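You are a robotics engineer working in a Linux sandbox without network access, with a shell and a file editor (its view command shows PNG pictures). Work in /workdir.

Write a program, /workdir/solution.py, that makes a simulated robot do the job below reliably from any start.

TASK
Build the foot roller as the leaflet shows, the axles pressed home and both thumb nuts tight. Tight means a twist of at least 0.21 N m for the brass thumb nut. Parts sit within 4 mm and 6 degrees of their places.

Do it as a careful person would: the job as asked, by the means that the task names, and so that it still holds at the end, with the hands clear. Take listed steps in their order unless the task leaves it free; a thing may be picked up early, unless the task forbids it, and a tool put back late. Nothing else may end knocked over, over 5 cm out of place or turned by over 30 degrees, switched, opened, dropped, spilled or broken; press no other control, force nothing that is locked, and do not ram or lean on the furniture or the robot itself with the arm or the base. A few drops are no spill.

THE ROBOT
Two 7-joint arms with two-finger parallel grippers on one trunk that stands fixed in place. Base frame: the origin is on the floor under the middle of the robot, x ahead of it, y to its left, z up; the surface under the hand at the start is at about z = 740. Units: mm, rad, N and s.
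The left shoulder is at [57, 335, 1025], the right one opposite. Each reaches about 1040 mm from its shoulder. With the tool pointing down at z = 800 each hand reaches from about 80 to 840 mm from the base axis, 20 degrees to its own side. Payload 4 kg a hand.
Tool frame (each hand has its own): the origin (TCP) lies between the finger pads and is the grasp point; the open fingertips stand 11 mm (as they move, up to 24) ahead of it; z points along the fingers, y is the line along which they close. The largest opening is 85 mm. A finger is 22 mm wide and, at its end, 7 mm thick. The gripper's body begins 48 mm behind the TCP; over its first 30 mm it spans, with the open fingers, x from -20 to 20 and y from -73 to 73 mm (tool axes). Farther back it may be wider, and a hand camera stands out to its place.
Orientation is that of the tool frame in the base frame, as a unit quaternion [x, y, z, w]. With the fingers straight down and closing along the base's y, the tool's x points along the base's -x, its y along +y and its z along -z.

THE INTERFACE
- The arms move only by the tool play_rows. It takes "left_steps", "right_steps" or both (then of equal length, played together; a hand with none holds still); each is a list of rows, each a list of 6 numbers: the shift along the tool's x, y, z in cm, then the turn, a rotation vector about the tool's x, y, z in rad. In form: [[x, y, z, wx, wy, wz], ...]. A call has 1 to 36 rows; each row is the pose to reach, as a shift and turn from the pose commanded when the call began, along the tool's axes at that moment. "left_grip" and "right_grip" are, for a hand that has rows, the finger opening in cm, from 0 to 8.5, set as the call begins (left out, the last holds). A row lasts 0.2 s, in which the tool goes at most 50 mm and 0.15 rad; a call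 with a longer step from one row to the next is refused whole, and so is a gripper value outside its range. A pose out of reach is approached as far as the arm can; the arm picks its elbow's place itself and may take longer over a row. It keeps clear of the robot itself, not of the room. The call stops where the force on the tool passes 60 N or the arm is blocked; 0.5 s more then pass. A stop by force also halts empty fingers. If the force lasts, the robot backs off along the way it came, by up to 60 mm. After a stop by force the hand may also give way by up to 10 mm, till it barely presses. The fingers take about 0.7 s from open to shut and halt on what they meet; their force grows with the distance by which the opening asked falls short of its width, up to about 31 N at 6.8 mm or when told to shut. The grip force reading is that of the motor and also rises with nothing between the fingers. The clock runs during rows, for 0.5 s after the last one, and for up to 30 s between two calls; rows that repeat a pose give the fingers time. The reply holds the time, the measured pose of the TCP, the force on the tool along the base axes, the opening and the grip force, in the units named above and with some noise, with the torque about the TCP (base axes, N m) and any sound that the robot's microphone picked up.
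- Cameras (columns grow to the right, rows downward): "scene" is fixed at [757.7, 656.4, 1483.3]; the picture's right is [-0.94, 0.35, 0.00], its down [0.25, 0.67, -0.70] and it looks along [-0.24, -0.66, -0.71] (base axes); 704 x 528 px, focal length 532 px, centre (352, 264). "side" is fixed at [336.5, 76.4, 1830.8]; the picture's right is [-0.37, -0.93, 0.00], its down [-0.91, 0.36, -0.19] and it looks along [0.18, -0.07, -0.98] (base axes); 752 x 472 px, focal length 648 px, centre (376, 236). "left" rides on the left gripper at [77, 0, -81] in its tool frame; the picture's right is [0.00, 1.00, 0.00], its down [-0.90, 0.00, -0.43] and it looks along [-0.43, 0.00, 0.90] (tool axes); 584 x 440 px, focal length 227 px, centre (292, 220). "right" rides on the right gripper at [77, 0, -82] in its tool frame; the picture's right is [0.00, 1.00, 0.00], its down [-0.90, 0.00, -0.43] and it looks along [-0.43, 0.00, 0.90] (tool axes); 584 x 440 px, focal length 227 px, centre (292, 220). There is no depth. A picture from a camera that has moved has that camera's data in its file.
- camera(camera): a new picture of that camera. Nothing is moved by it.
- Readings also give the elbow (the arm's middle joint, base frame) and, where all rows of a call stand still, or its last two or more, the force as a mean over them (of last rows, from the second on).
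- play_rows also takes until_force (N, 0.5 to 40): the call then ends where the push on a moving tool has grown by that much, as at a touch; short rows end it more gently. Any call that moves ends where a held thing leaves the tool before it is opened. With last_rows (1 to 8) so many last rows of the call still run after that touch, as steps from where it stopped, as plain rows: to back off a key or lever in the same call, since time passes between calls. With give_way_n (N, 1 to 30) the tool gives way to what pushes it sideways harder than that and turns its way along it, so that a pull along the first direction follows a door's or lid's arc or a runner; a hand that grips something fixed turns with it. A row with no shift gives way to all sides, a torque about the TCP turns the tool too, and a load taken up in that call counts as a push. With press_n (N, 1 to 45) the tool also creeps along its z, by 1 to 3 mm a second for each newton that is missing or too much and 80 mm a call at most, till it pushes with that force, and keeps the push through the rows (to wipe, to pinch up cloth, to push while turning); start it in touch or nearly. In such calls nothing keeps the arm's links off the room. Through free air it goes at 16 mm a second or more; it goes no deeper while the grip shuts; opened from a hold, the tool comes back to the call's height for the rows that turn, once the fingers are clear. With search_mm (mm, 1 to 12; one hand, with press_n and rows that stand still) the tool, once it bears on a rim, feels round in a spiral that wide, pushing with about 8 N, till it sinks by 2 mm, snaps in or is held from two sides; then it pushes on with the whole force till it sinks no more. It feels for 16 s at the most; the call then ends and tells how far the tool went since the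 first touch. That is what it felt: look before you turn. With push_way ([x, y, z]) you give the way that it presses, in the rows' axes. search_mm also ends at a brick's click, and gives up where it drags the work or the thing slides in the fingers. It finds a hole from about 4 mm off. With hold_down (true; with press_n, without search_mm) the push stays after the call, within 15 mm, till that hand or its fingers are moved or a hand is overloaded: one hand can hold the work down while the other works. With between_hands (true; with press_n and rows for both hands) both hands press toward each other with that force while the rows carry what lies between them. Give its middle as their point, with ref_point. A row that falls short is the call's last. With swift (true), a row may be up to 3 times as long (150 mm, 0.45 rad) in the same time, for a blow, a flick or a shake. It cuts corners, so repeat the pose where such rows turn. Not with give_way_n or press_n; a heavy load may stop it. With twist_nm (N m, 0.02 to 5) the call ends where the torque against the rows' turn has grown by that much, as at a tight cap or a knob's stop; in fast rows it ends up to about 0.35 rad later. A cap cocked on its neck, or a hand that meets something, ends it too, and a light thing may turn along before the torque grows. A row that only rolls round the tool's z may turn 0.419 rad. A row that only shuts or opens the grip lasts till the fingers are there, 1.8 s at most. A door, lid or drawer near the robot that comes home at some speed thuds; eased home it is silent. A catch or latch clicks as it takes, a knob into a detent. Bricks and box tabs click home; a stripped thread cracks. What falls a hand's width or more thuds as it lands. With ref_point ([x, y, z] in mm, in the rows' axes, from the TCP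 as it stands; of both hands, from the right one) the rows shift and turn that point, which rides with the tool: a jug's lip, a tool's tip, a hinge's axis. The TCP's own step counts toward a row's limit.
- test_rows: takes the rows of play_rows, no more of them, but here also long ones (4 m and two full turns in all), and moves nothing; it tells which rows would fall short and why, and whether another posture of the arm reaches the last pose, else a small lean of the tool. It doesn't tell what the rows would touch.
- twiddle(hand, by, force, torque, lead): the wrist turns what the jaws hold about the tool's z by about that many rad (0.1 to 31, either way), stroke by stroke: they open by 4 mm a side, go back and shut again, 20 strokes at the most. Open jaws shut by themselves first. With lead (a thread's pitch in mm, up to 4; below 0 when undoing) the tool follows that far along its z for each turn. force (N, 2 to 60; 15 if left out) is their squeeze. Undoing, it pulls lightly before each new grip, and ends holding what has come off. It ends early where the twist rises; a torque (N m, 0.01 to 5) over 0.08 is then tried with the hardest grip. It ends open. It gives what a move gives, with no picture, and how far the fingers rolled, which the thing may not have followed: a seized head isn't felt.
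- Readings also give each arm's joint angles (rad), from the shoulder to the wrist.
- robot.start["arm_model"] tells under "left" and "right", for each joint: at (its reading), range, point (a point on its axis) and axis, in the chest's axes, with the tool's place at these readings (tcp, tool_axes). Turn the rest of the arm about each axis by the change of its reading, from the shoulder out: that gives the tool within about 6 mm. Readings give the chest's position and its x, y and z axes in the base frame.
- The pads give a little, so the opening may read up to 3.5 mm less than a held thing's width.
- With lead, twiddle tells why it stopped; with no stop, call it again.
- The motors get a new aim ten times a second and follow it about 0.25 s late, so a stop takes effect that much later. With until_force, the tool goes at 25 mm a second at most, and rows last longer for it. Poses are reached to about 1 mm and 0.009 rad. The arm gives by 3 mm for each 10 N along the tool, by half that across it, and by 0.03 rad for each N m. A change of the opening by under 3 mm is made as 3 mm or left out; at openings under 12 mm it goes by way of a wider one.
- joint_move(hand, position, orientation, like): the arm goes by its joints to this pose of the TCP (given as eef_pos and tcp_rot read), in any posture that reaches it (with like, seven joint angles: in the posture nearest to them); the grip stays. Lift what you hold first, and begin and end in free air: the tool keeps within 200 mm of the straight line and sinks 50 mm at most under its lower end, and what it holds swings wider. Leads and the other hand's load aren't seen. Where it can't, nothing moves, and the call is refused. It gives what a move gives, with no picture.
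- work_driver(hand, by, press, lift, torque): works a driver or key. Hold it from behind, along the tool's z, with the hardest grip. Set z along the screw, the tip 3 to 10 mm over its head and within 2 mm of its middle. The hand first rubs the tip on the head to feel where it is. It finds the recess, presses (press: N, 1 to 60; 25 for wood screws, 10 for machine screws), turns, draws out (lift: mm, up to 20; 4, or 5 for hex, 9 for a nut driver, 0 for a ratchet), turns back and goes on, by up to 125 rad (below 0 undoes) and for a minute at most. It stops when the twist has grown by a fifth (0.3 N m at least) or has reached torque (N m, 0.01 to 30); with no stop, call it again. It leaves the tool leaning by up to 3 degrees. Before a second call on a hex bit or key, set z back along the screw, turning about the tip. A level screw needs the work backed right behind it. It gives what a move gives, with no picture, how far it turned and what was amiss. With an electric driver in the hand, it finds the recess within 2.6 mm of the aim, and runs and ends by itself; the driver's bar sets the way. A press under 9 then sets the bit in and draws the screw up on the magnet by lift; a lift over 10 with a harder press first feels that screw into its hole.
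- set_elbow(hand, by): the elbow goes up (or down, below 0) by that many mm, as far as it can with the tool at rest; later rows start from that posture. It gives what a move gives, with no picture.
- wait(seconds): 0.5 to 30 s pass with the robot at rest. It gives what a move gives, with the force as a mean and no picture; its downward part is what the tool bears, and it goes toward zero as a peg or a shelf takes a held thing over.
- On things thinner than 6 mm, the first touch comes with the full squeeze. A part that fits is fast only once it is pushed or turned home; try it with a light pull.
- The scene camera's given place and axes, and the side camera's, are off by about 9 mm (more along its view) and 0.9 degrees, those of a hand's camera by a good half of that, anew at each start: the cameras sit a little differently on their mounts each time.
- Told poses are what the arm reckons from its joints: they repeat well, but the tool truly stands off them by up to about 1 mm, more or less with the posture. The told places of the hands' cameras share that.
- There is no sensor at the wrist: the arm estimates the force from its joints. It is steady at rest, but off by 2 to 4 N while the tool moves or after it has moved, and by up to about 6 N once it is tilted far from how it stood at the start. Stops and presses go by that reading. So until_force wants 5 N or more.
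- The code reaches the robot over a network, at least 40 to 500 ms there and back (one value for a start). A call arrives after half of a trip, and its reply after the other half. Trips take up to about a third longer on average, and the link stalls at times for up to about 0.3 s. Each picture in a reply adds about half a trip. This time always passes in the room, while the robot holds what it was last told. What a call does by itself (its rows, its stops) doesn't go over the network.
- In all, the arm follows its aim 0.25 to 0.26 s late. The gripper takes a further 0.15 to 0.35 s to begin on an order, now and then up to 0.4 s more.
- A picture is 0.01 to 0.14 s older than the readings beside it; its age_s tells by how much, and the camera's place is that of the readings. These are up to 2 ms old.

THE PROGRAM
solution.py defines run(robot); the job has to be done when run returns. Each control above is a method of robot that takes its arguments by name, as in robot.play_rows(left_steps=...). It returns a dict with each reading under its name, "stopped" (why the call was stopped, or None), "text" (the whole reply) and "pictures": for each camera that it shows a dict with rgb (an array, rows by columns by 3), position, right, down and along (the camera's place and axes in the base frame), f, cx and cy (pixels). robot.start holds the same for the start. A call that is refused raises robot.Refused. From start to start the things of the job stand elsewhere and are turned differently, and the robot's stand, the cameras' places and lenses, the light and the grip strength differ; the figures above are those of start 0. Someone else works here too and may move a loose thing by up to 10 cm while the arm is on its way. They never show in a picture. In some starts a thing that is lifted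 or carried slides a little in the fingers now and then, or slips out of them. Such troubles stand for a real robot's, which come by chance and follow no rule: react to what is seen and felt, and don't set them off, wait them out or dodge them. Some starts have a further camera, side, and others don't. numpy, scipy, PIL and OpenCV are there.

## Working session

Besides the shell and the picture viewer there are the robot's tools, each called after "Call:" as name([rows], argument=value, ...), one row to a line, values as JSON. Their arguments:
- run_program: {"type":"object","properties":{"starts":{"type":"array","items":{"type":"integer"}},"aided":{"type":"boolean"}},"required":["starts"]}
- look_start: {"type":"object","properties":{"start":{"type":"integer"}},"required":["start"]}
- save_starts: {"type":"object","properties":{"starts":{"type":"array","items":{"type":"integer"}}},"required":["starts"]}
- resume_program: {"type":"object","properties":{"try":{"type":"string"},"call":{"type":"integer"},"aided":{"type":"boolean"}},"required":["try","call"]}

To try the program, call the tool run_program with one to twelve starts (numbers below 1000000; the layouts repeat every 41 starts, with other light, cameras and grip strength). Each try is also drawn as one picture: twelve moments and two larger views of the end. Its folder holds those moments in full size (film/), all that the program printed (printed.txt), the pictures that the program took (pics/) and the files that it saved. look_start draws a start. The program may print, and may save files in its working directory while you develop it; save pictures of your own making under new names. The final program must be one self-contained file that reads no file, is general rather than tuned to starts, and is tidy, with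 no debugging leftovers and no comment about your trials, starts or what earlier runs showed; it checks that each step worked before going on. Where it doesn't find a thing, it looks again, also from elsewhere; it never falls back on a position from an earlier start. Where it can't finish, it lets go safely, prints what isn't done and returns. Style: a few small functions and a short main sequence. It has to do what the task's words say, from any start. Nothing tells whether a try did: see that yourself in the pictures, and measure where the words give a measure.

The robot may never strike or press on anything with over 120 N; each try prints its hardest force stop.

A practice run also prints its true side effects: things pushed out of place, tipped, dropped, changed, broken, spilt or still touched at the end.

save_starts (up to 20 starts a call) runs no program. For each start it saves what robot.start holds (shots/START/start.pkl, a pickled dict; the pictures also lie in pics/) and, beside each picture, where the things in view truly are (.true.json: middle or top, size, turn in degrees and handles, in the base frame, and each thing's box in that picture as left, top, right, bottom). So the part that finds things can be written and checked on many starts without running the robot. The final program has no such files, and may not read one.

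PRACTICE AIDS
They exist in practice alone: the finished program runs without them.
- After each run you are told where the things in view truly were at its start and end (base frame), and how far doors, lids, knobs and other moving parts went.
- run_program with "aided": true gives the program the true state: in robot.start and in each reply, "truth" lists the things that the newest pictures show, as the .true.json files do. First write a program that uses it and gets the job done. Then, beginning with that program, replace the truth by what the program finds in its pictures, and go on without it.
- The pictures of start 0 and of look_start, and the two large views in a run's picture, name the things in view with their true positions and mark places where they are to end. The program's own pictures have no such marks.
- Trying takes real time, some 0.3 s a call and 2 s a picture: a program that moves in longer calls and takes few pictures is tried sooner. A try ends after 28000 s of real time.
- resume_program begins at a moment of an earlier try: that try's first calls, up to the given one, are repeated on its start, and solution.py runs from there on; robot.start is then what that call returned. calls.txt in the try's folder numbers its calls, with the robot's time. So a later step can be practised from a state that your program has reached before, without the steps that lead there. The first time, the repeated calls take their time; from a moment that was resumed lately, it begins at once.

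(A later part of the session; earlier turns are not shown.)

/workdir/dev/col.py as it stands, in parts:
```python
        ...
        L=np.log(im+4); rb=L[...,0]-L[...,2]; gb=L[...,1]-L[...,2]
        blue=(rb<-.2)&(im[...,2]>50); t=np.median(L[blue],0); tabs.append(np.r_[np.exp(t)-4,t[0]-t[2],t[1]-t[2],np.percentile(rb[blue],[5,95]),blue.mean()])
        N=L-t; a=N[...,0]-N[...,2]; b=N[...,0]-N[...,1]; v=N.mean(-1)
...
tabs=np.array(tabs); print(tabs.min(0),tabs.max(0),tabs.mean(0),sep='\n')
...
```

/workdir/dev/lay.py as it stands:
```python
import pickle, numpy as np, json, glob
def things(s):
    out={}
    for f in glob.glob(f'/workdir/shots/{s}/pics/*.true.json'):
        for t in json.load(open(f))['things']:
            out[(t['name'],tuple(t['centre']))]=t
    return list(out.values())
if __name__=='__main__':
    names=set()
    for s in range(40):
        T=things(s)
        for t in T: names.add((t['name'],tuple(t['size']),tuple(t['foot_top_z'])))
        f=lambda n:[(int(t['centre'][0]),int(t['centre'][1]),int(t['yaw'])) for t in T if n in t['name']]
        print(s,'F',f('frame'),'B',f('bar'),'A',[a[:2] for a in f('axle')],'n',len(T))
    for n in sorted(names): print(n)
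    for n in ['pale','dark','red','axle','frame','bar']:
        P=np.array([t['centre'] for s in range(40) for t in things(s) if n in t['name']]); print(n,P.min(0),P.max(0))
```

View /workdir/dev/v.jpg

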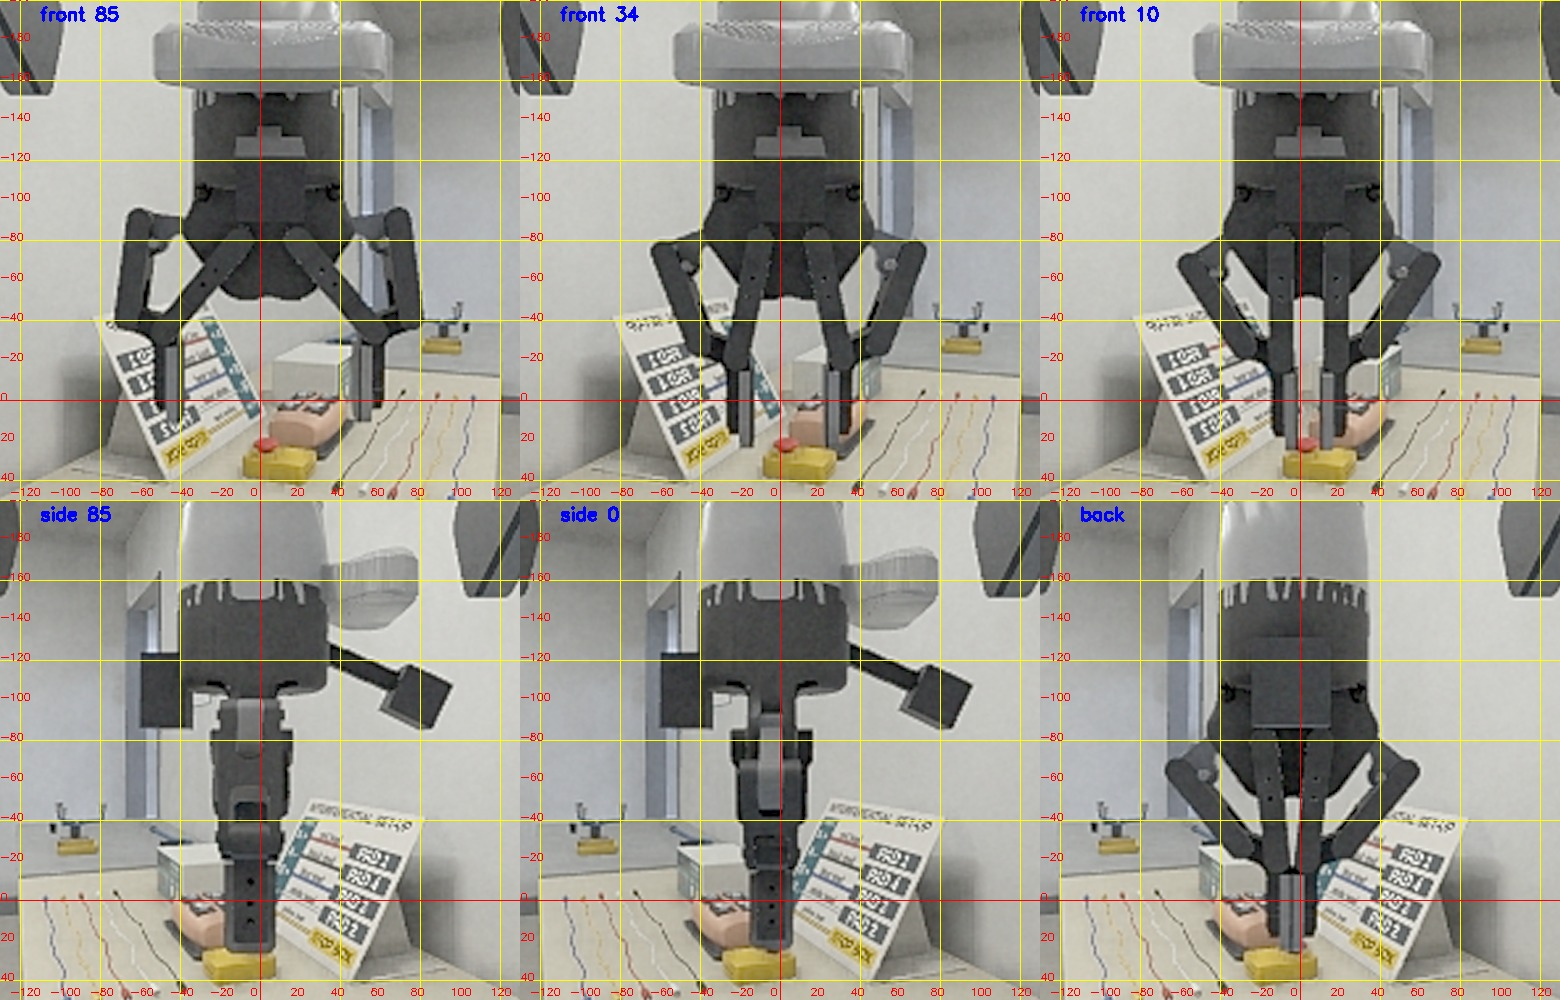

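```bash
cd /workdir; rm dev/v.jpg; sed -i 's/blue=(rb<-.2)&(im\[...,2\]>50);/br=im[...,2]>45; blue=br\&(rb<np.percentile(rb[br],25));/' dev/col.py; cat >> dev/col.py <<'E'
o=np.argsort(-tabs[:,3])[:6]; print([(i//2,i%2) for i in o]); print(tabs[o])
E
python3 dev/col.py
```

```text
[71.21 84.21 95.35 -0.42 -0.19 -0.44 -0.41  0.18]
[127.98 149.53 179.42  -0.16  -0.07  -0.17  -0.14   0.23]
[ 96.23 113.93 130.29  -0.29  -0.13  -0.31  -0.28   0.2 ]
[(np.int64(2), np.int64(1)), (np.int64(29), np.int64(0)), (np.int64(8), np.int64(0)), (np.int64(33), np.int64(1)), (np.int64(28), np.int64(0)), (np.int64(33), np.int64(0))]
[[122.94 134.58 144.35  -0.16  -0.07  -0.17  -0.14   0.21]
 [107.07 118.33 129.7   -0.19  -0.09  -0.22  -0.17   0.19]
 [ 86.67  94.83 105.61  -0.19  -0.1   -0.21  -0.18   0.19]
 [113.04 124.72 138.19  -0.19  -0.1   -0.2   -0.18   0.2 ]
 [115.88 131.95 142.26  -0.2   -0.07  -0.21  -0.19   0.2 ]
 [116.15 128.98 143.27  -0.2   -0.1   -0.22  -0.19   0.22]]
```

View /workdir/dev/v.jpg

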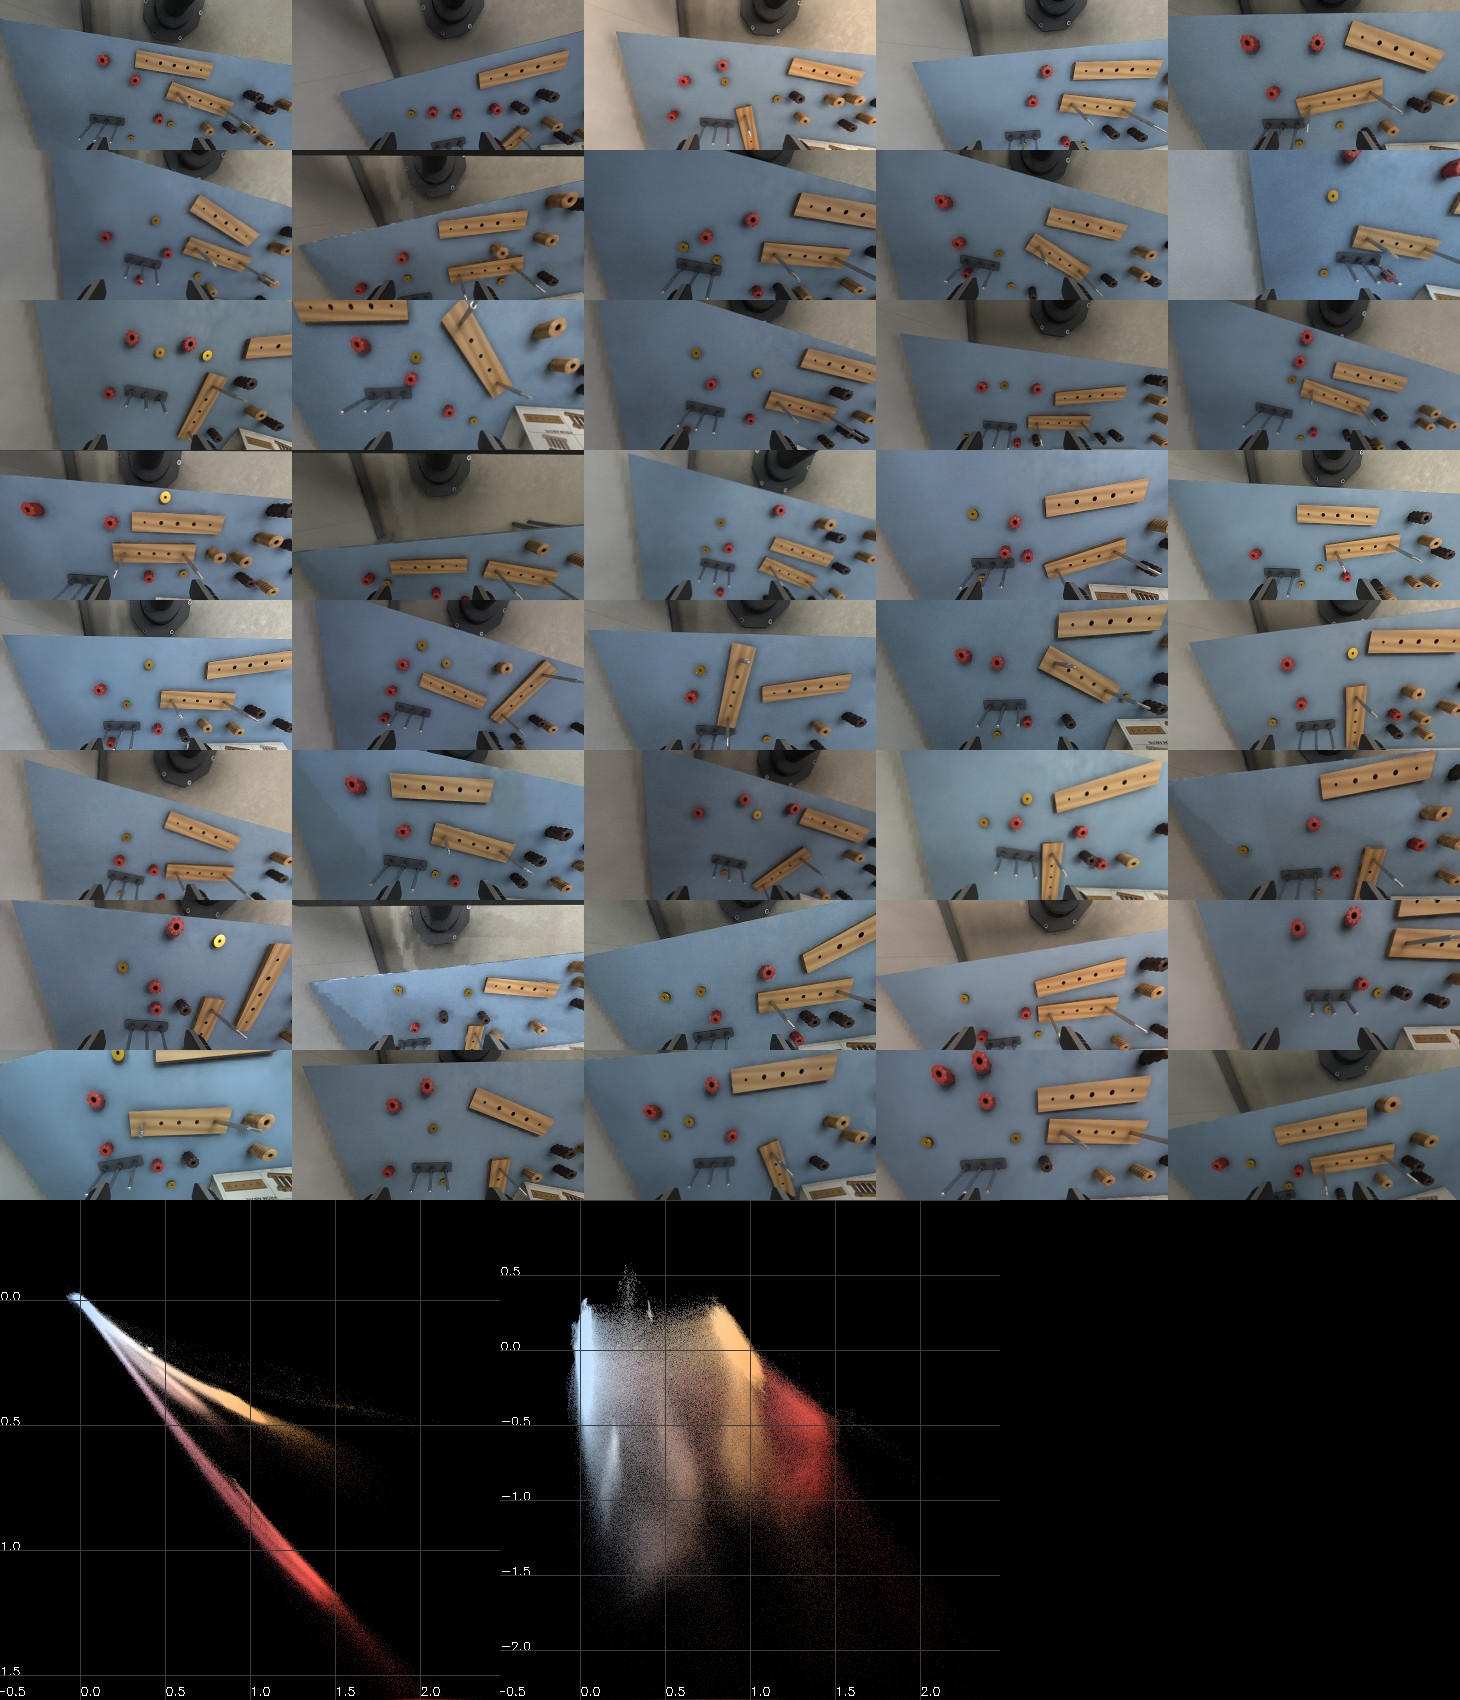

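```bash
cd /workdir; df -h . | tail -1; free -g | head -2; mkdir -p src; cat > src/a_head.py <<'E'
"""Builds the foot roller of the leaflet with two arms and their hand cameras.

The hands survey the table and calibrate their cameras on the two boards. Then every part is
looked at again, picked, measured in the fingers, brought to its seat and checked there.
Lengths are in mm and angles in rad, in the base frame unless a comment says otherwise.
"""
import itertools
from dataclasses import dataclass, field
from functools import cached_property, lru_cache

import cv2
import numpy as np
from scipy.optimize import least_squares
from scipy.spatial.transform import Rotation

# ---------------------------------------------------------------- the kit and the robot

TABLE = 740.0
UP = np.array([0.0, 0.0, 1.0])
SIZE = {  # length, width, height
    "frame": (260, 64, 18), "bar": (260, 52, 16), "holder": (140, 40, 6),
    "pale": (34, 34, 54), "dark": (34, 34, 54), "red": (34, 34, 36),
    "nut": (24, 24, 10), "axle": (10, 10, 133), "leaflet": (420, 200, 220),
}
PITCH = 47.0                      # between the five seats of the frame, numbered -2 to 2
FRAME_TOP = TABLE + 18
POST_TOP = TABLE + 155
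SHOULDER = {"left": np.array([57.0, 335.0, 1025.0]), "right": np.array([57.0, -335.0, 1025.0])}
UPPER_ARM, FOREARM, WRIST_TO_TCP = 421.0, 314.5, 309.5


class Trouble(Exception):
    """A step did not go as it should."""


E
cat > src/b_geom.py <<'E'
# ---------------------------------------------------------------- geometry

def unit(angle):
    return np.array([np.cos(angle), np.sin(angle), 0.0])


def wrap(angle, period=2 * np.pi):
    return (angle + period / 2) % period - period / 2


def flat(vector):
    return float(np.hypot(vector[0], vector[1]))


def at_height(point, z):
    return np.array([point[0], point[1], z], float)


def tool_axes(heading, lean):
    """Fingers down with the camera side toward heading; lean tips the fingers that way too."""
    ahead = unit(heading)
    x, z = np.cos(lean) * ahead + np.sin(lean) * UP, np.sin(lean) * ahead - np.cos(lean) * UP
    return np.array([x, [ahead[1], -ahead[0], 0.0], z]).T


def bearing(side, point):
    return float(np.arctan2(point[1] - SHOULDER[side][1], point[0] - SHOULDER[side][0]))


def reaches(side, point, heading, lean):
    """Whether the arm, elbow up, holds this pose well inside the ranges of its joints."""
    _, y, z = tool_axes(heading, lean).T
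    wrist = point - WRIST_TO_TCP * z
    span = np.linalg.norm(wrist - SHOULDER[side])
    if not 300 < span < UPPER_ARM + FOREARM - 14 or wrist[0] < 150:
        return False
    outward = bearing(side, wrist)
    slope = np.arcsin((wrist[2] - SHOULDER[side][2]) / span)
    slope -= np.arccos((span ** 2 + FOREARM ** 2 - UPPER_ARM ** 2) / (2 * span * FOREARM))
    forearm = np.cos(slope) * unit(outward) + np.sin(slope) * UP
    bend = np.arccos(forearm @ z)
    hinge = np.cross(forearm, z) / max(np.sin(bend), 1e-6)
    return bool(0.35 < bend < 1.93 and hinge @ unit(outward + np.pi / 2) > 0.3
                and -y @ hinge > np.cos(2.6) and abs(heading - outward) < 2.7)


def fingertip(opening):
    """How far the fingertips stand ahead of the TCP."""
    return np.sqrt(57.2 ** 2 - (opening / 2 - 6) ** 2) - 33.0


def gripper_boxes(opening):
    """The hand as boxes in its tool frame, each given by its x, y and z ranges."""
    half, tip = opening / 2, fingertip(opening)
    wide = max(68, half + 33)
    boxes = [((-20, 20), (-wide, wide), (-105, -50)), ((-36, 36), (-36, 36), (-260, -105)),
             ((-56, -29), (-15, 15), (-124, -85)), ((64, 102), (-15, 15), (-122, -84)),
             ((36, 70), (-6, 6), (-128, -105)), ((36, 85), (-47, 47), (-176, -134))]
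    for s in (-1, 1):
        boxes += [((-11, 11), (s * half, s * (half + 7)), (tip - 6, tip)),
                  ((-11, 11), (s * half, s * (half + 14)), (tip - 39, tip - 6)),
                  ((-16, 16), (s * half, s * min(half + 42, 76)), (-50, tip - 39))]
    return boxes


@lru_cache(maxsize=None)
def gripper_points(opening):
    """Points on the surface of the hand, in its tool frame."""
    points = []
    for box in gripper_boxes(opening):
        ticks = [np.linspace(a, b, int(abs(b - a) / 8) + 2) for a, b in box]
        grid = np.stack(np.meshgrid(*ticks, indexing="ij"), -1)
        inner = np.zeros(grid.shape[:3], bool)
        inner[1:-1, 1:-1, 1:-1] = True
        points.append(grid[~inner])
    return np.concatenate(points)


E
cat > src/c_pic.py <<'E'
# ---------------------------------------------------------------- pictures

class Picture:
    """A hand camera's picture. mount is that camera's own correction (mm, mrad), shared by all
    its pictures, so that a later calibration also mends the earlier ones."""

    def __init__(self, shot, mount, tcp, axes, opening):
        self.rgb = np.asarray(shot["rgb"], np.float32)
        self.focal, self.middle = shot["f"], np.array([shot["cx"], shot["cy"]]) - 0.5
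        self.told_origin = np.asarray(shot["position"], float)
        self.told_axes = Rotation.from_matrix(np.array([shot["right"], shot["down"], shot["along"]]).T).as_matrix()
        self.mount, self.tcp, self.axes, self.opening = mount, tcp, axes, opening

    def camera(self):
        turn = cv2.Rodrigues(self.mount[3:] / 1000)[0]
        return self.told_origin + self.told_axes @ self.mount[:3], self.told_axes @ turn

    def project(self, points):
        origin, axes = self.camera()
        local = (np.asarray(points) - origin) @ axes
        return self.middle + self.focal * local[..., :2] / np.maximum(local[..., 2:], 5)

    def sample(self, image, points, outside=0.0):
        pixels = np.atleast_2d(self.project(points)).astype(np.float32)
        return cv2.remap(image, pixels[..., 0], pixels[..., 1], cv2.INTER_LINEAR, borderValue=outside)

    @cached_property
    def open_view(self):
        """1 where the hand's own fingers do not block the view."""
        mask = np.ones(self.rgb.shape[:2], np.float32)
        for box in gripper_boxes(self.opening):
            if max(box[2]) > -60:
                corners = np.array(list(itertools.product(*box)), float)
                hull = cv2.convexHull(self.project(self.tcp + corners @ self.axes.T).astype(np.int32))
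                cv2.fillConvexPoly(mask, hull, 0)
        return cv2.erode(mask, np.ones((9, 9), np.uint8))

    @cached_property
    def tints(self):
        """Log ratios red/blue and red/green and log brightness, all against the blue table top."""
        logs = np.log(cv2.GaussianBlur(self.rgb, (0, 0), 1.0) + 4)
        lit = logs[logs[..., 2] > np.percentile(logs[..., 2], 40)]
        warmth = lit[:, 0] - lit[:, 2]
        logs = logs - np.median(lit[warmth <= np.percentile(warmth, 20)], axis=0)
        return logs[..., 0] - logs[..., 2], logs[..., 0] - logs[..., 1], logs.mean(-1)

    def mask(self, stuff):
        """1 where the picture has the colour of this stuff."""
        warm, red, light = self.tints
        brass = (warm > 0.55) & ((red < 0.33 * warm) | ((warm - red > 0.76) & (red < 0.45 * warm)))
        return {
            "table": lambda: (warm < 0.14) & (light > -0.6),
            "wood": lambda: (warm > 0.62) & (red < 0.54 * warm) & (light > -1.1) & ~brass,
            "red": lambda: (warm > 0.55) & (red > 0.68 * warm),
            "dark": lambda: (warm > 0.27) & (warm < 0.9) & (red > 0.47 * warm) & (light < -0.45),
            "brass": lambda: brass,
            "grey": lambda: (warm > 0.08) & (warm < 0.33) & (light < -0.35),
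            "paper": lambda: (warm > 0.17) & (warm < 0.6) & (light > 0.05),
        }[stuff]().astype(np.float32)


E
cat > src/f_hand.py <<'E'
# ---------------------------------------------------------------- the hands

class Hand:
    """One arm with its gripper and camera. A pose is a point, a heading and a lean."""

    def __init__(self, robot, side, readings):
        self.robot, self.side, self.readings = robot, side, readings
        self.mount = np.zeros(6)

    def call(self, control, **arguments):
        reply = getattr(self.robot, control)(**arguments)
        self.readings.update(reply)
        return reply

    def read(self, name):
        return np.array(self.readings[f"{self.side}_{name}"], float)

    @property
    def point(self):
        return self.read("eef_pos")

    @property
    def axes(self):
        return Rotation.from_quat(self.read("tcp_rot")).as_matrix()

    @property
    def opening(self):
        return float(self.read("opening"))

    @property
    def heading(self):
        """Unwound by the last joint, which is at zero with the camera facing away from the shoulder."""
        roll = self.read("joint angles")[6] * (-1 if self.side == "left" else 1)
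        rough = bearing(self.side, self.point) + roll
        return rough + wrap(np.arctan2(self.axes[0, 1], -self.axes[1, 1]) - rough)

    @property
    def lean(self):
        return float(np.arctan2(self.axes[2, 0], -self.axes[2, 2]))

    def play(self, rows, grip=None, **options):
        if grip is not None:
            options[f"{self.side}_grip"] = grip / 10
        return self.call("play_rows", **{f"{self.side}_steps": [list(map(float, row)) for row in rows]}, **options)

    def move(self, point, heading=None, lean=None, step=40.0, rest=1, **options):
        """A straight move, turning on the way; step is the length of a row."""
        start, axes, angles = self.point, self.axes, np.array([self.heading, self.lean])
        turn = np.array([angles[0] if heading is None else heading, angles[1] if lean is None else lean]) - angles
        count = int(max(flat(turn) * 320 / step, np.linalg.norm(point - start) / step)) + 1
        if count > 33 or flat(turn) > 2.8:
            reply = self.move((start + point) / 2, *(angles + turn / 2), step, rest, **options)
            return reply if reply["stopped"] else self.move(point, *(angles + turn), step, rest, **options)
        rows = [[*(axes.T @ (point - start) * part / 10),
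                 *Rotation.from_matrix(axes.T @ tool_axes(*(angles + turn * part))).as_rotvec()]
                for part in np.arange(1, count + 1) / count]
        return self.play(rows + rows[-1:] * rest, **options)

    def grip(self, opening):
        self.play([[0] * 6], grip=opening)
        return self.opening

    def raise_elbow(self):
        """Keeps the elbow over the line to the wrist, away from the walls and the other arm."""
        aside = unit(bearing(self.side, self.point - WRIST_TO_TCP * self.axes[:, 2]) + np.pi / 2)
        if abs((self.read("elbow") - SHOULDER[self.side]) @ aside) > 90:
            self.call("set_elbow", hand=self.side, by=200)

    def look(self):
        shot = self.call("camera", camera=self.side)["pictures"][self.side]
        return Picture(shot, self.mount, self.point, self.axes, self.opening)

    def stand(self, radius, outward, z):
        """The point at this distance from the shoulder, turned outward to the hand's own side."""
        angle = outward if self.side == "left" else -outward
        return at_height(SHOULDER[self.side] + radius * unit(angle), z), angle

    def park(self):
        self.move(*self.stand(210, 0.05, 1080), 0.0, rest=0)
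        self.raise_elbow()


E
cat > dev/hooks.py <<'E'

# ======== development hooks (not part of the final program)
import pickle as _pickle, time as _time
_REC=[]; _look=Hand.look; _call=Hand.call; _N=[0]
def _look2(self):
    p=_look(self); s=self.readings['pictures'][self.side]
    import inspect
    _REC.append(dict(shot={k:v for k,v in s.items() if k!='rgb'},side=self.side,mount=self.mount.copy(),tcp=p.tcp,axes=p.axes,opening=p.opening,call=_N[0],
        tag='/'.join(f.function for f in inspect.stack(0)[1:4]),truth=self.readings.get('truth'),clock=self.readings['clock']))
    p.index=len(_REC)-1
    return p
_LOG=[]
def _call2(self,control,**a):
    import inspect
    r=_call(self,control,**a); _N[0]+=1
    if control!='camera':
        s=self.side; ex={k:v for k,v in r.items() if not (k.startswith(('left_','right_','chest','left joints','right joints')) or k in('text','pictures','truth','clock')) and v}
        _LOG.append(f"{_N[0]} t{r.get('clock')} {s[0]} {'/'.join(f.function for f in inspect.stack(0)[1:6] if f.function not in('play','call','move','run','_run','<module>'))} { {k:v for k,v in a.items() if 'steps' not in k and k!='hand'} } p{r.get(s+'_eef_pos')} h{self.heading:.3f} l{self.lean:.3f} F{r.get(s+'_contact_force')} T{r.get(s+'_wrist_torque')} o{r.get(s+'_opening')} g{r.get(s+'_finger_force')} {ex}")
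    else: _LOG.append(f"{_N[0]} look #{len(_REC)}")
    return r
Hand.look=_look2; Hand.call=_call2
_run=run
def run(robot):
    try: _run(robot)
    finally:
        _pickle.dump(_REC,open('rec.pkl','wb')); open('log.txt','w').write('\n'.join(_LOG))
        print('.'*1600)
E
cat > dev/e5.py <<'E'
def run(robot):
    readings=dict(robot.start)
    hands=[Hand(robot,s,readings) for s in('left','right')]
    T={t['name']:t for t in robot.start['truth']}
    for h in hands: h.move(at_height(h.point,1060),rest=0); h.park()
    for h in hands:
        for r,o,l in ((340,.2,.17),(580,0,.26),(620,-.5,.26),(430,-.66,.09)):
            h.move(*h.stand(r,o,1040),l,rest=2); h.raise_elbow(); h.look()
        cs=[np.array(T[n]['centre']) for n in('wooden side bar','foot roller frame') if n in T]
        c=min(cs,key=lambda c:flat(c-SHOULDER[h.side])); b=bearing(h.side,c)
        r=np.clip(flat(c-SHOULDER[h.side]),330,620); p=SHOULDER[h.side]+r*unit(b)
        for turn,lean,z in ((-2.3,0,945),(-1.15,0,1020),(0,0,945),(0,.4,945),(1.15,0,1020),(2.3,0,945)):
            q=at_height(p,z)-(100*unit(b) if lean else 0)
            print(reaches(h.side,q,b+turn,lean),end=' ')
            h.move(q,b+turn,lean,rest=2); h.look()
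        h.move(at_height(h.point,1020),rest=0); h.park()
E
cat src/a_head.py src/b_geom.py src/c_pic.py src/f_hand.py dev/e5.py dev/hooks.py > solution.py; python3 -c "import solution"
```

```text
/dev/vda        252G  1.8G   80G   3% /
               total        used        free      shared  buff/cache   available
Mem:               3           0           3           0           0           3
```

Call:
run_program(starts=[1,2,6,9,29,34], aided=true)

```text
start 1: the program ran to its end; ended at 103 s after 53 calls; force stops 0; side effects: none; picture: runs/007_start1/film.png
truly, at the start (base frame, mm): foot roller frame middle [749.0, 177.0, 817.0], turned 149.0 degrees; wooden side bar middle [413.0, 155.0, 748.0], turned -76.0 degrees; pale ribbed roller middle [419.0, 432.0, 767.0], turned -159.0 degrees; pale ribbed roller middle [654.0, 471.0, 767.0], turned 91.0 degrees; pale ribbed roller middle [598.0, 315.0, 767.0], turned -28.0 degrees; pale ribbed roller middle [403.0, 584.0, 767.0], turned -70.0 degrees; dark knobbed roller middle [533.0, 178.0, 767.0], turned -178.0 degrees; dark knobbed roller middle [489.0, 254.0, 767.0], turned -38.0 degrees; dark knobbed roller middle [663.0, 391.0, 767.0], turned -122.0 degrees; dark knobbed roller middle [560.0, 462.0, 767.0], turned -176.0 degrees; red fluted roller middle [561.0, -35.0, 758.0], turned 135.0 degrees; red fluted roller middle [541.0, 100.0, 758.0], turned 75.0 degrees; red fluted roller middle [554.0, -123.0, 758.0], turned -176.0 degrees; steel axle middle [702.0, -12.0, 812.0], turned -167.0 degrees; steel axle middle [713.0, -61.0, 812.0], turned -167.0 degrees; steel axle middle [725.0, -109.0, 812.0], turned -167.0 degrees
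truly, at the end (base frame, mm): foot roller frame middle [749.0, 177.0, 817.0], turned 149.0 degrees; wooden side bar middle [413.0, 155.0, 748.0], turned -76.0 degrees; pale ribbed roller middle [419.0, 432.0, 767.0], turned -159.0 degrees; pale ribbed roller middle [654.0, 471.0, 767.0], turned 91.0 degrees; pale ribbed roller middle [598.0, 315.0, 767.0], turned -28.0 degrees; pale ribbed roller middle [403.0, 584.0, 767.0], turned -70.0 degrees; dark knobbed roller middle [533.0, 178.0, 767.0], turned -178.0 degrees; dark knobbed roller middle [489.0, 254.0, 767.0], turned -38.0 degrees; dark knobbed roller middle [663.0, 391.0, 767.0], turned -122.0 degrees; dark knobbed roller middle [560.0, 462.0, 767.0], turned -176.0 degrees; red fluted roller middle [561.0, -35.0, 758.0], turned 135.0 degrees; red fluted roller middle [541.0, 100.0, 758.0], turned 75.0 degrees; red fluted roller middle [554.0, -123.0, 758.0], turned -176.0 degrees; steel axle middle [702.0, -12.0, 812.0], turned -167.0 degrees; steel axle middle [713.0, -61.0, 812.0], turned -167.0 degrees; steel axle middle [725.0, -109.0, 812.0], turned -167.0 degrees
True True True False True True True True True True True True ...................................................................................................................................................................................................................................................................................................................................................................................................................................................................................................................................................................................................................................................................................................................................................................................................................................................................................................................................................................................................................................................................................................................................................................................................................................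.............................................................................................................................................................................................................................................................................................................................................................................................................................

start 2: the program ran to its end; ended at 96 s after 53 calls; force stops 0; side effects: none; picture: runs/007_start2/film.png
truly, at the start (base frame, mm): foot roller frame middle [692.0, -220.0, 817.0], turned -166.0 degrees; wooden side bar middle [434.0, 28.0, 748.0], turned -100.0 degrees; pale ribbed roller middle [524.0, 151.0, 767.0], turned -40.0 degrees; pale ribbed roller middle [607.0, -18.0, 767.0], turned 97.0 degrees; pale ribbed roller middle [609.0, 247.0, 767.0], turned -144.0 degrees; pale ribbed roller middle [529.0, 81.0, 767.0], turned -95.0 degrees; dark knobbed roller middle [501.0, 368.0, 767.0], turned 160.0 degrees; dark knobbed roller middle [517.0, -60.0, 767.0], turned -35.0 degrees; dark knobbed roller middle [547.0, 271.0, 767.0], turned 84.0 degrees; dark knobbed roller middle [641.0, 181.0, 767.0], turned 107.0 degrees; red fluted roller middle [602.0, -539.0, 758.0], turned -137.0 degrees; red fluted roller middle [461.0, -467.0, 758.0], turned -172.0 degrees; red fluted roller middle [409.0, -330.0, 758.0], turned -2.0 degrees; steel axle middle [650.0, -313.0, 812.0], turned 176.0 degrees; steel axle middle [646.0, -363.0, 812.0], turned 176.0 degrees; steel axle middle [642.0, -412.0, 812.0], turned 176.0 degrees
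truly, at the end (base frame, mm): foot roller frame middle [692.0, -220.0, 817.0], turned -166.0 degrees; wooden side bar middle [434.0, 28.0, 748.0], turned -100.0 degrees; pale ribbed roller middle [524.0, 151.0, 767.0], turned -40.0 degrees; pale ribbed roller middle [607.0, -18.0, 767.0], turned 97.0 degrees; pale ribbed roller middle [609.0, 247.0, 767.0], turned -144.0 degrees; pale ribbed roller middle [529.0, 81.0, 767.0], turned -95.0 degrees; dark knobbed roller middle [501.0, 368.0, 767.0], turned 160.0 degrees; dark knobbed roller middle [517.0, -60.0, 767.0], turned -35.0 degrees; dark knobbed roller middle [547.0, 271.0, 767.0], turned 84.0 degrees; dark knobbed roller middle [641.0, 181.0, 767.0], turned 107.0 degrees; red fluted roller middle [602.0, -539.0, 758.0], turned -137.0 degrees; red fluted roller middle [461.0, -467.0, 758.0], turned -172.0 degrees; red fluted roller middle [409.0, -330.0, 758.0], turned -2.0 degrees; steel axle middle [650.0, -313.0, 812.0], turned 176.0 degrees; steel axle middle [646.0, -363.0, 812.0], turned 176.0 degrees; steel axle middle [642.0, -412.0, 812.0], turned 176.0 degrees
True True True True True True True True True True True True .....................................................................................................................................................................................................................................................................................................................................................................................................................................................................................................................................................................................................................................................................................................................................................................................................................................................................................................................................................................................................................................................................................................................................................................................................................................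...........................................................................................................................................................................................................................................................................................................................................................................................................................

start 6: the program ran to its end; ended at 104 s after 51 calls; force stops 0; side effects: none; picture: runs/007_start6/film.png
truly, at the start (base frame, mm): foot roller frame middle [505.0, 201.0, 817.0], turned -78.0 degrees; wooden side bar middle [348.0, 163.0, 748.0], turned -83.0 degrees; pale ribbed roller middle [385.0, 359.0, 767.0], turned 103.0 degrees; pale ribbed roller middle [424.0, 227.0, 767.0], turned -86.0 degrees; pale ribbed roller middle [441.0, 568.0, 767.0], turned 136.0 degrees; pale ribbed roller middle [281.0, 357.0, 767.0], turned 120.0 degrees; dark knobbed roller middle [530.0, 427.0, 767.0], turned -78.0 degrees; dark knobbed roller middle [619.0, 218.0, 767.0], turned -157.0 degrees; dark knobbed roller middle [275.0, 589.0, 767.0], turned 22.0 degrees; dark knobbed roller middle [289.0, 425.0, 767.0], turned 69.0 degrees; red fluted roller middle [593.0, -160.0, 758.0], turned 149.0 degrees; red fluted roller middle [457.0, -88.0, 758.0], turned 115.0 degrees; red fluted roller middle [591.0, -271.0, 758.0], turned -43.0 degrees; steel axle middle [645.0, -18.0, 812.0], turned -168.0 degrees; steel axle middle [655.0, -66.0, 812.0], turned -168.0 degrees; steel axle middle [666.0, -115.0, 812.0], turned -168.0 degrees
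truly, at the end (base frame, mm): foot roller frame middle [505.0, 201.0, 817.0], turned -78.0 degrees; wooden side bar middle [348.0, 163.0, 748.0], turned -83.0 degrees; pale ribbed roller middle [385.0, 359.0, 767.0], turned 103.0 degrees; pale ribbed roller middle [424.0, 227.0, 767.0], turned -86.0 degrees; pale ribbed roller middle [441.0, 568.0, 767.0], turned 136.0 degrees; pale ribbed roller middle [281.0, 357.0, 767.0], turned 120.0 degrees; dark knobbed roller middle [530.0, 427.0, 767.0], turned -78.0 degrees; dark knobbed roller middle [619.0, 218.0, 767.0], turned -157.0 degrees; dark knobbed roller middle [275.0, 589.0, 767.0], turned 22.0 degrees; dark knobbed roller middle [289.0, 425.0, 767.0], turned 69.0 degrees; red fluted roller middle [593.0, -160.0, 758.0], turned 149.0 degrees; red fluted roller middle [457.0, -88.0, 758.0], turned 115.0 degrees; red fluted roller middle [591.0, -271.0, 758.0], turned -43.0 degrees; steel axle middle [645.0, -18.0, 812.0], turned -168.0 degrees; steel axle middle [655.0, -66.0, 812.0], turned -168.0 degrees; steel axle middle [666.0, -115.0, 812.0], turned -168.0 degrees
True True True False True True True True True True True True ......................................................................................................................................................................................................................................................................................................................................................................................................................................................................................................................................................................................................................................................................................................................................................................................................................................................................................................................................................................................................................................................................................................................................................................................................................................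..........................................................................................................................................................................................................................................................................................................................................................................................................................

start 9: the program ran to its end; ended at 92 s after 52 calls; force stops 0; side effects: none; picture: runs/007_start9/film.png
truly, at the start (base frame, mm): foot roller frame middle [531.0, -311.0, 817.0], turned -100.0 degrees; wooden side bar middle [427.0, -49.0, 748.0], turned -92.0 degrees; pale ribbed roller middle [528.0, 356.0, 767.0], turned 165.0 degrees; pale ribbed roller middle [660.0, 175.0, 767.0], turned 109.0 degrees; pale ribbed roller middle [546.0, 7.0, 767.0], turned -130.0 degrees; pale ribbed roller middle [534.0, 85.0, 767.0], turned 171.0 degrees; dark knobbed roller middle [686.0, 254.0, 767.0], turned -119.0 degrees; dark knobbed roller middle [393.0, 189.0, 767.0], turned 48.0 degrees; dark knobbed roller middle [589.0, 138.0, 767.0], turned 111.0 degrees; dark knobbed roller middle [513.0, 176.0, 767.0], turned -146.0 degrees; red fluted roller middle [647.0, -305.0, 758.0], turned -59.0 degrees; red fluted roller middle [315.0, -475.0, 758.0], turned 119.0 degrees; red fluted roller middle [348.0, -229.0, 758.0], turned -71.0 degrees; steel axle middle [592.0, -363.0, 812.0], turned 175.0 degrees; steel axle middle [587.0, -413.0, 812.0], turned 175.0 degrees; steel axle middle [582.0, -463.0, 812.0], turned 175.0 degrees
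truly, at the end (base frame, mm): foot roller frame middle [531.0, -311.0, 817.0], turned -100.0 degrees; wooden side bar middle [427.0, -49.0, 748.0], turned -92.0 degrees; pale ribbed roller middle [528.0, 356.0, 767.0], turned 165.0 degrees; pale ribbed roller middle [660.0, 175.0, 767.0], turned 109.0 degrees; pale ribbed roller middle [546.0, 7.0, 767.0], turned -130.0 degrees; pale ribbed roller middle [534.0, 85.0, 767.0], turned 171.0 degrees; dark knobbed roller middle [686.0, 254.0, 767.0], turned -119.0 degrees; dark knobbed roller middle [393.0, 189.0, 767.0], turned 48.0 degrees; dark knobbed roller middle [589.0, 138.0, 767.0], turned 111.0 degrees; dark knobbed roller middle [513.0, 176.0, 767.0], turned -146.0 degrees; red fluted roller middle [647.0, -305.0, 758.0], turned -59.0 degrees; red fluted roller middle [315.0, -475.0, 758.0], turned 119.0 degrees; red fluted roller middle [348.0, -229.0, 758.0], turned -71.0 degrees; steel axle middle [592.0, -363.0, 812.0], turned 175.0 degrees; steel axle middle [587.0, -413.0, 812.0], turned 175.0 degrees; steel axle middle [582.0, -463.0, 812.0], turned 175.0 degrees
True True True True True True True True True True True True .....................................................................................................................................................................................................................................................................................................................................................................................................................................................................................................................................................................................................................................................................................................................................................................................................................................................................................................................................................................................................................................................................................................................................................................................................................................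...........................................................................................................................................................................................................................................................................................................................................................................................................................

start 29: the program ran to its end; ended at 98 s after 52 calls; force stops 0; side effects: none; picture: runs/007_start29/film.png
truly, at the start (base frame, mm): foot roller frame middle [712.0, 89.0, 817.0], turned 179.0 degrees; wooden side bar middle [399.0, 45.0, 748.0], turned 100.0 degrees; pale ribbed roller middle [526.0, 505.0, 767.0], turned -60.0 degrees; pale ribbed roller middle [679.0, 353.0, 767.0], turned -97.0 degrees; pale ribbed roller middle [555.0, 300.0, 767.0], turned 88.0 degrees; pale ribbed roller middle [480.0, 214.0, 767.0], turned -150.0 degrees; dark knobbed roller middle [485.0, 413.0, 767.0], turned -5.0 degrees; dark knobbed roller middle [388.0, 246.0, 767.0], turned -43.0 degrees; dark knobbed roller middle [390.0, 433.0, 767.0], turned 102.0 degrees; dark knobbed roller middle [630.0, 512.0, 767.0], turned -64.0 degrees; red fluted roller middle [509.0, -100.0, 758.0], turned 134.0 degrees; red fluted roller middle [567.0, 208.0, 758.0], turned 48.0 degrees; red fluted roller middle [669.0, -23.0, 758.0], turned -36.0 degrees; steel axle middle [681.0, -95.0, 812.0], turned -175.0 degrees; steel axle middle [685.0, -145.0, 812.0], turned -175.0 degrees; steel axle middle [690.0, -195.0, 812.0], turned -175.0 degrees
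truly, at the end (base frame, mm): foot roller frame middle [712.0, 89.0, 817.0], turned 179.0 degrees; wooden side bar middle [399.0, 45.0, 748.0], turned 100.0 degrees; pale ribbed roller middle [526.0, 505.0, 767.0], turned -60.0 degrees; pale ribbed roller middle [679.0, 353.0, 767.0], turned -97.0 degrees; pale ribbed roller middle [555.0, 300.0, 767.0], turned 88.0 degrees; pale ribbed roller middle [480.0, 214.0, 767.0], turned -150.0 degrees; dark knobbed roller middle [485.0, 413.0, 767.0], turned -5.0 degrees; dark knobbed roller middle [388.0, 246.0, 767.0], turned -43.0 degrees; dark knobbed roller middle [390.0, 433.0, 767.0], turned 102.0 degrees; dark knobbed roller middle [630.0, 512.0, 767.0], turned -64.0 degrees; red fluted roller middle [509.0, -100.0, 758.0], turned 134.0 degrees; red fluted roller middle [567.0, 208.0, 758.0], turned 48.0 degrees; red fluted roller middle [669.0, -23.0, 758.0], turned -36.0 degrees; steel axle middle [681.0, -95.0, 812.0], turned -175.0 degrees; steel axle middle [685.0, -145.0, 812.0], turned -175.0 degrees; steel axle middle [690.0, -195.0, 812.0], turned -175.0 degrees
True True True True True True True True True True True True ..........................................................................................................................................................................................................................................................................................................................................................................................................................................................................................................................................................................................................................................................................................................................................................................................................................................................................................................................................................................................................................................................................................................................................................................................................................................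......................................................................................................................................................................................................................................................................................................................................................................................................................

start 34: the program ran to its end; ended at 95 s after 54 calls; force stops 0; side effects: none; picture: runs/007_start34/film.png
truly, at the start (base frame, mm): foot roller frame middle [377.0, -76.0, 817.0], turned -92.0 degrees; wooden side bar middle [285.0, -79.0, 748.0], turned 93.0 degrees; pale ribbed roller middle [467.0, 313.0, 767.0], turned 117.0 degrees; pale ribbed roller middle [444.0, 96.0, 767.0], turned -78.0 degrees; pale ribbed roller middle [465.0, 17.0, 767.0], turned -153.0 degrees; pale ribbed roller middle [340.0, 259.0, 767.0], turned -112.0 degrees; dark knobbed roller middle [246.0, 231.0, 767.0], turned 175.0 degrees; dark knobbed roller middle [389.0, 193.0, 767.0], turned 167.0 degrees; dark knobbed roller middle [530.0, -29.0, 767.0], turned 40.0 degrees; dark knobbed roller middle [504.0, -148.0, 767.0], turned 75.0 degrees; red fluted roller middle [343.0, -450.0, 758.0], turned 100.0 degrees; red fluted roller middle [321.0, -319.0, 758.0], turned 33.0 degrees; red fluted roller middle [479.0, -268.0, 758.0], turned -123.0 degrees; steel axle middle [521.0, -315.0, 812.0], turned -179.0 degrees; steel axle middle [521.0, -365.0, 812.0], turned -179.0 degrees; steel axle middle [522.0, -415.0, 812.0], turned -179.0 degrees
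truly, at the end (base frame, mm): foot roller frame middle [377.0, -76.0, 817.0], turned -92.0 degrees; wooden side bar middle [285.0, -79.0, 748.0], turned 93.0 degrees; pale ribbed roller middle [467.0, 313.0, 767.0], turned 117.0 degrees; pale ribbed roller middle [444.0, 96.0, 767.0], turned -78.0 degrees; pale ribbed roller middle [465.0, 17.0, 767.0], turned -153.0 degrees; pale ribbed roller middle [340.0, 259.0, 767.0], turned -112.0 degrees; dark knobbed roller middle [246.0, 231.0, 767.0], turned 175.0 degrees; dark knobbed roller middle [389.0, 193.0, 767.0], turned 167.0 degrees; dark knobbed roller middle [530.0, -29.0, 767.0], turned 40.0 degrees; dark knobbed roller middle [504.0, -148.0, 767.0], turned 75.0 degrees; red fluted roller middle [343.0, -450.0, 758.0], turned 100.0 degrees; red fluted roller middle [321.0, -319.0, 758.0], turned 33.0 degrees; red fluted roller middle [479.0, -268.0, 758.0], turned -123.0 degrees; steel axle middle [521.0, -315.0, 812.0], turned -179.0 degrees; steel axle middle [521.0, -365.0, 812.0], turned -179.0 degrees; steel axle middle [522.0, -415.0, 812.0], turned -179.0 degrees
True True True True True True True True True False True True ....................................................................................................................................................................................................................................................................................................................................................................................................................................................................................................................................................................................................................................................................................................................................................................................................................................................................................................................................................................................................................................................................................................................................................................................................................................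............................................................................................................................................................................................................................................................................................................................................................................................................................
```

```bash
cd /workdir; sed -i "/print('.'\*1600)/d" dev/hooks.py; cat > dev/off.py <<'E'
"""offline helpers: load the sources and a run's pictures"""
import sys,glob,pickle,json,os,re
sys.path.insert(0,'/workdir/dev')
exec(''.join(open(f).read() for f in sorted(glob.glob('/workdir/src/*.py'))),globals())
from lay import things as truth_of
np.set_printoptions(precision=2,suppress=True,linewidth=200)
def load(run,live=False):
    run=glob.glob(f'/workdir/runs/{run}')[0]
    rec=pickle.load(open(run+'/rec.pkl','rb'))
    files=[f for f in sorted(glob.glob(run+'/pics/*.png'),key=lambda f:int(os.path.basename(f).split('_')[0])) if not os.path.basename(f).startswith('000') and ('left' in f or 'right' in f)]
    files=files[len(files)-len(rec):]
    mounts={'left':np.zeros(6),'right':np.zeros(6)}; out=[]
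    for i,(r,f) in enumerate(zip(rec,files)):
        shot=dict(r['shot'],rgb=cv2.imread(f)[:,:,::-1])
        p=Picture(shot,mounts[r['side']],r['tcp'],r['axes'],r['opening']); p.side=r['side']; p.tag=r['tag']; p.truth=r['truth']; p.index=i; p.rec=r; out.append(p)
        if live: mounts[r['side']][:]=r['mount']
    return out,mounts
def bgr(p): return np.ascontiguousarray(p.rgb[:,:,::-1].astype(np.uint8))
def sheet(ims,cols,name='v.jpg'):
    ims=list(ims)
    while len(ims)%cols: ims.append(np.zeros_like(ims[0]))
    cv2.imwrite('/workdir/dev/'+name,np.vstack([np.hstack(ims[i:i+cols]) for i in range(0,len(ims),cols)]),[1,90])
COL={'table':(120,60,0),'grey':(130,130,130),'paper':(255,255,255),'wood':(90,180,255),'red':(0,0,255),'dark':(140,0,140),'brass':(0,255,0)}
def classes(p):
    o=np.zeros(p.rgb.shape,np.uint8)
    for k,c in COL.items(): o[p.mask(k)>0]=c
    o[p.open_view<.5]//=3
    return o
E
python3 - <<'E'
import sys; sys.path.insert(0,'/workdir/dev')
from off import *
ims=[]
for run,idx in (('007_start2',(1,11)),('007_start29',(0,12)),('007_start34',(2,13))):
    P,m=load(run); print(len(P))
    for i in idx: ims+=[cv2.resize(bgr(P[i]),None,fx=.68,fy=.68,interpolation=cv2.INTER_AREA),cv2.resize(classes(P[i]),None,fx=.68,fy=.68,interpolation=cv2.INTER_NEAREST)]
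sheet(ims,4)
E
```

```text
20
20
20
```

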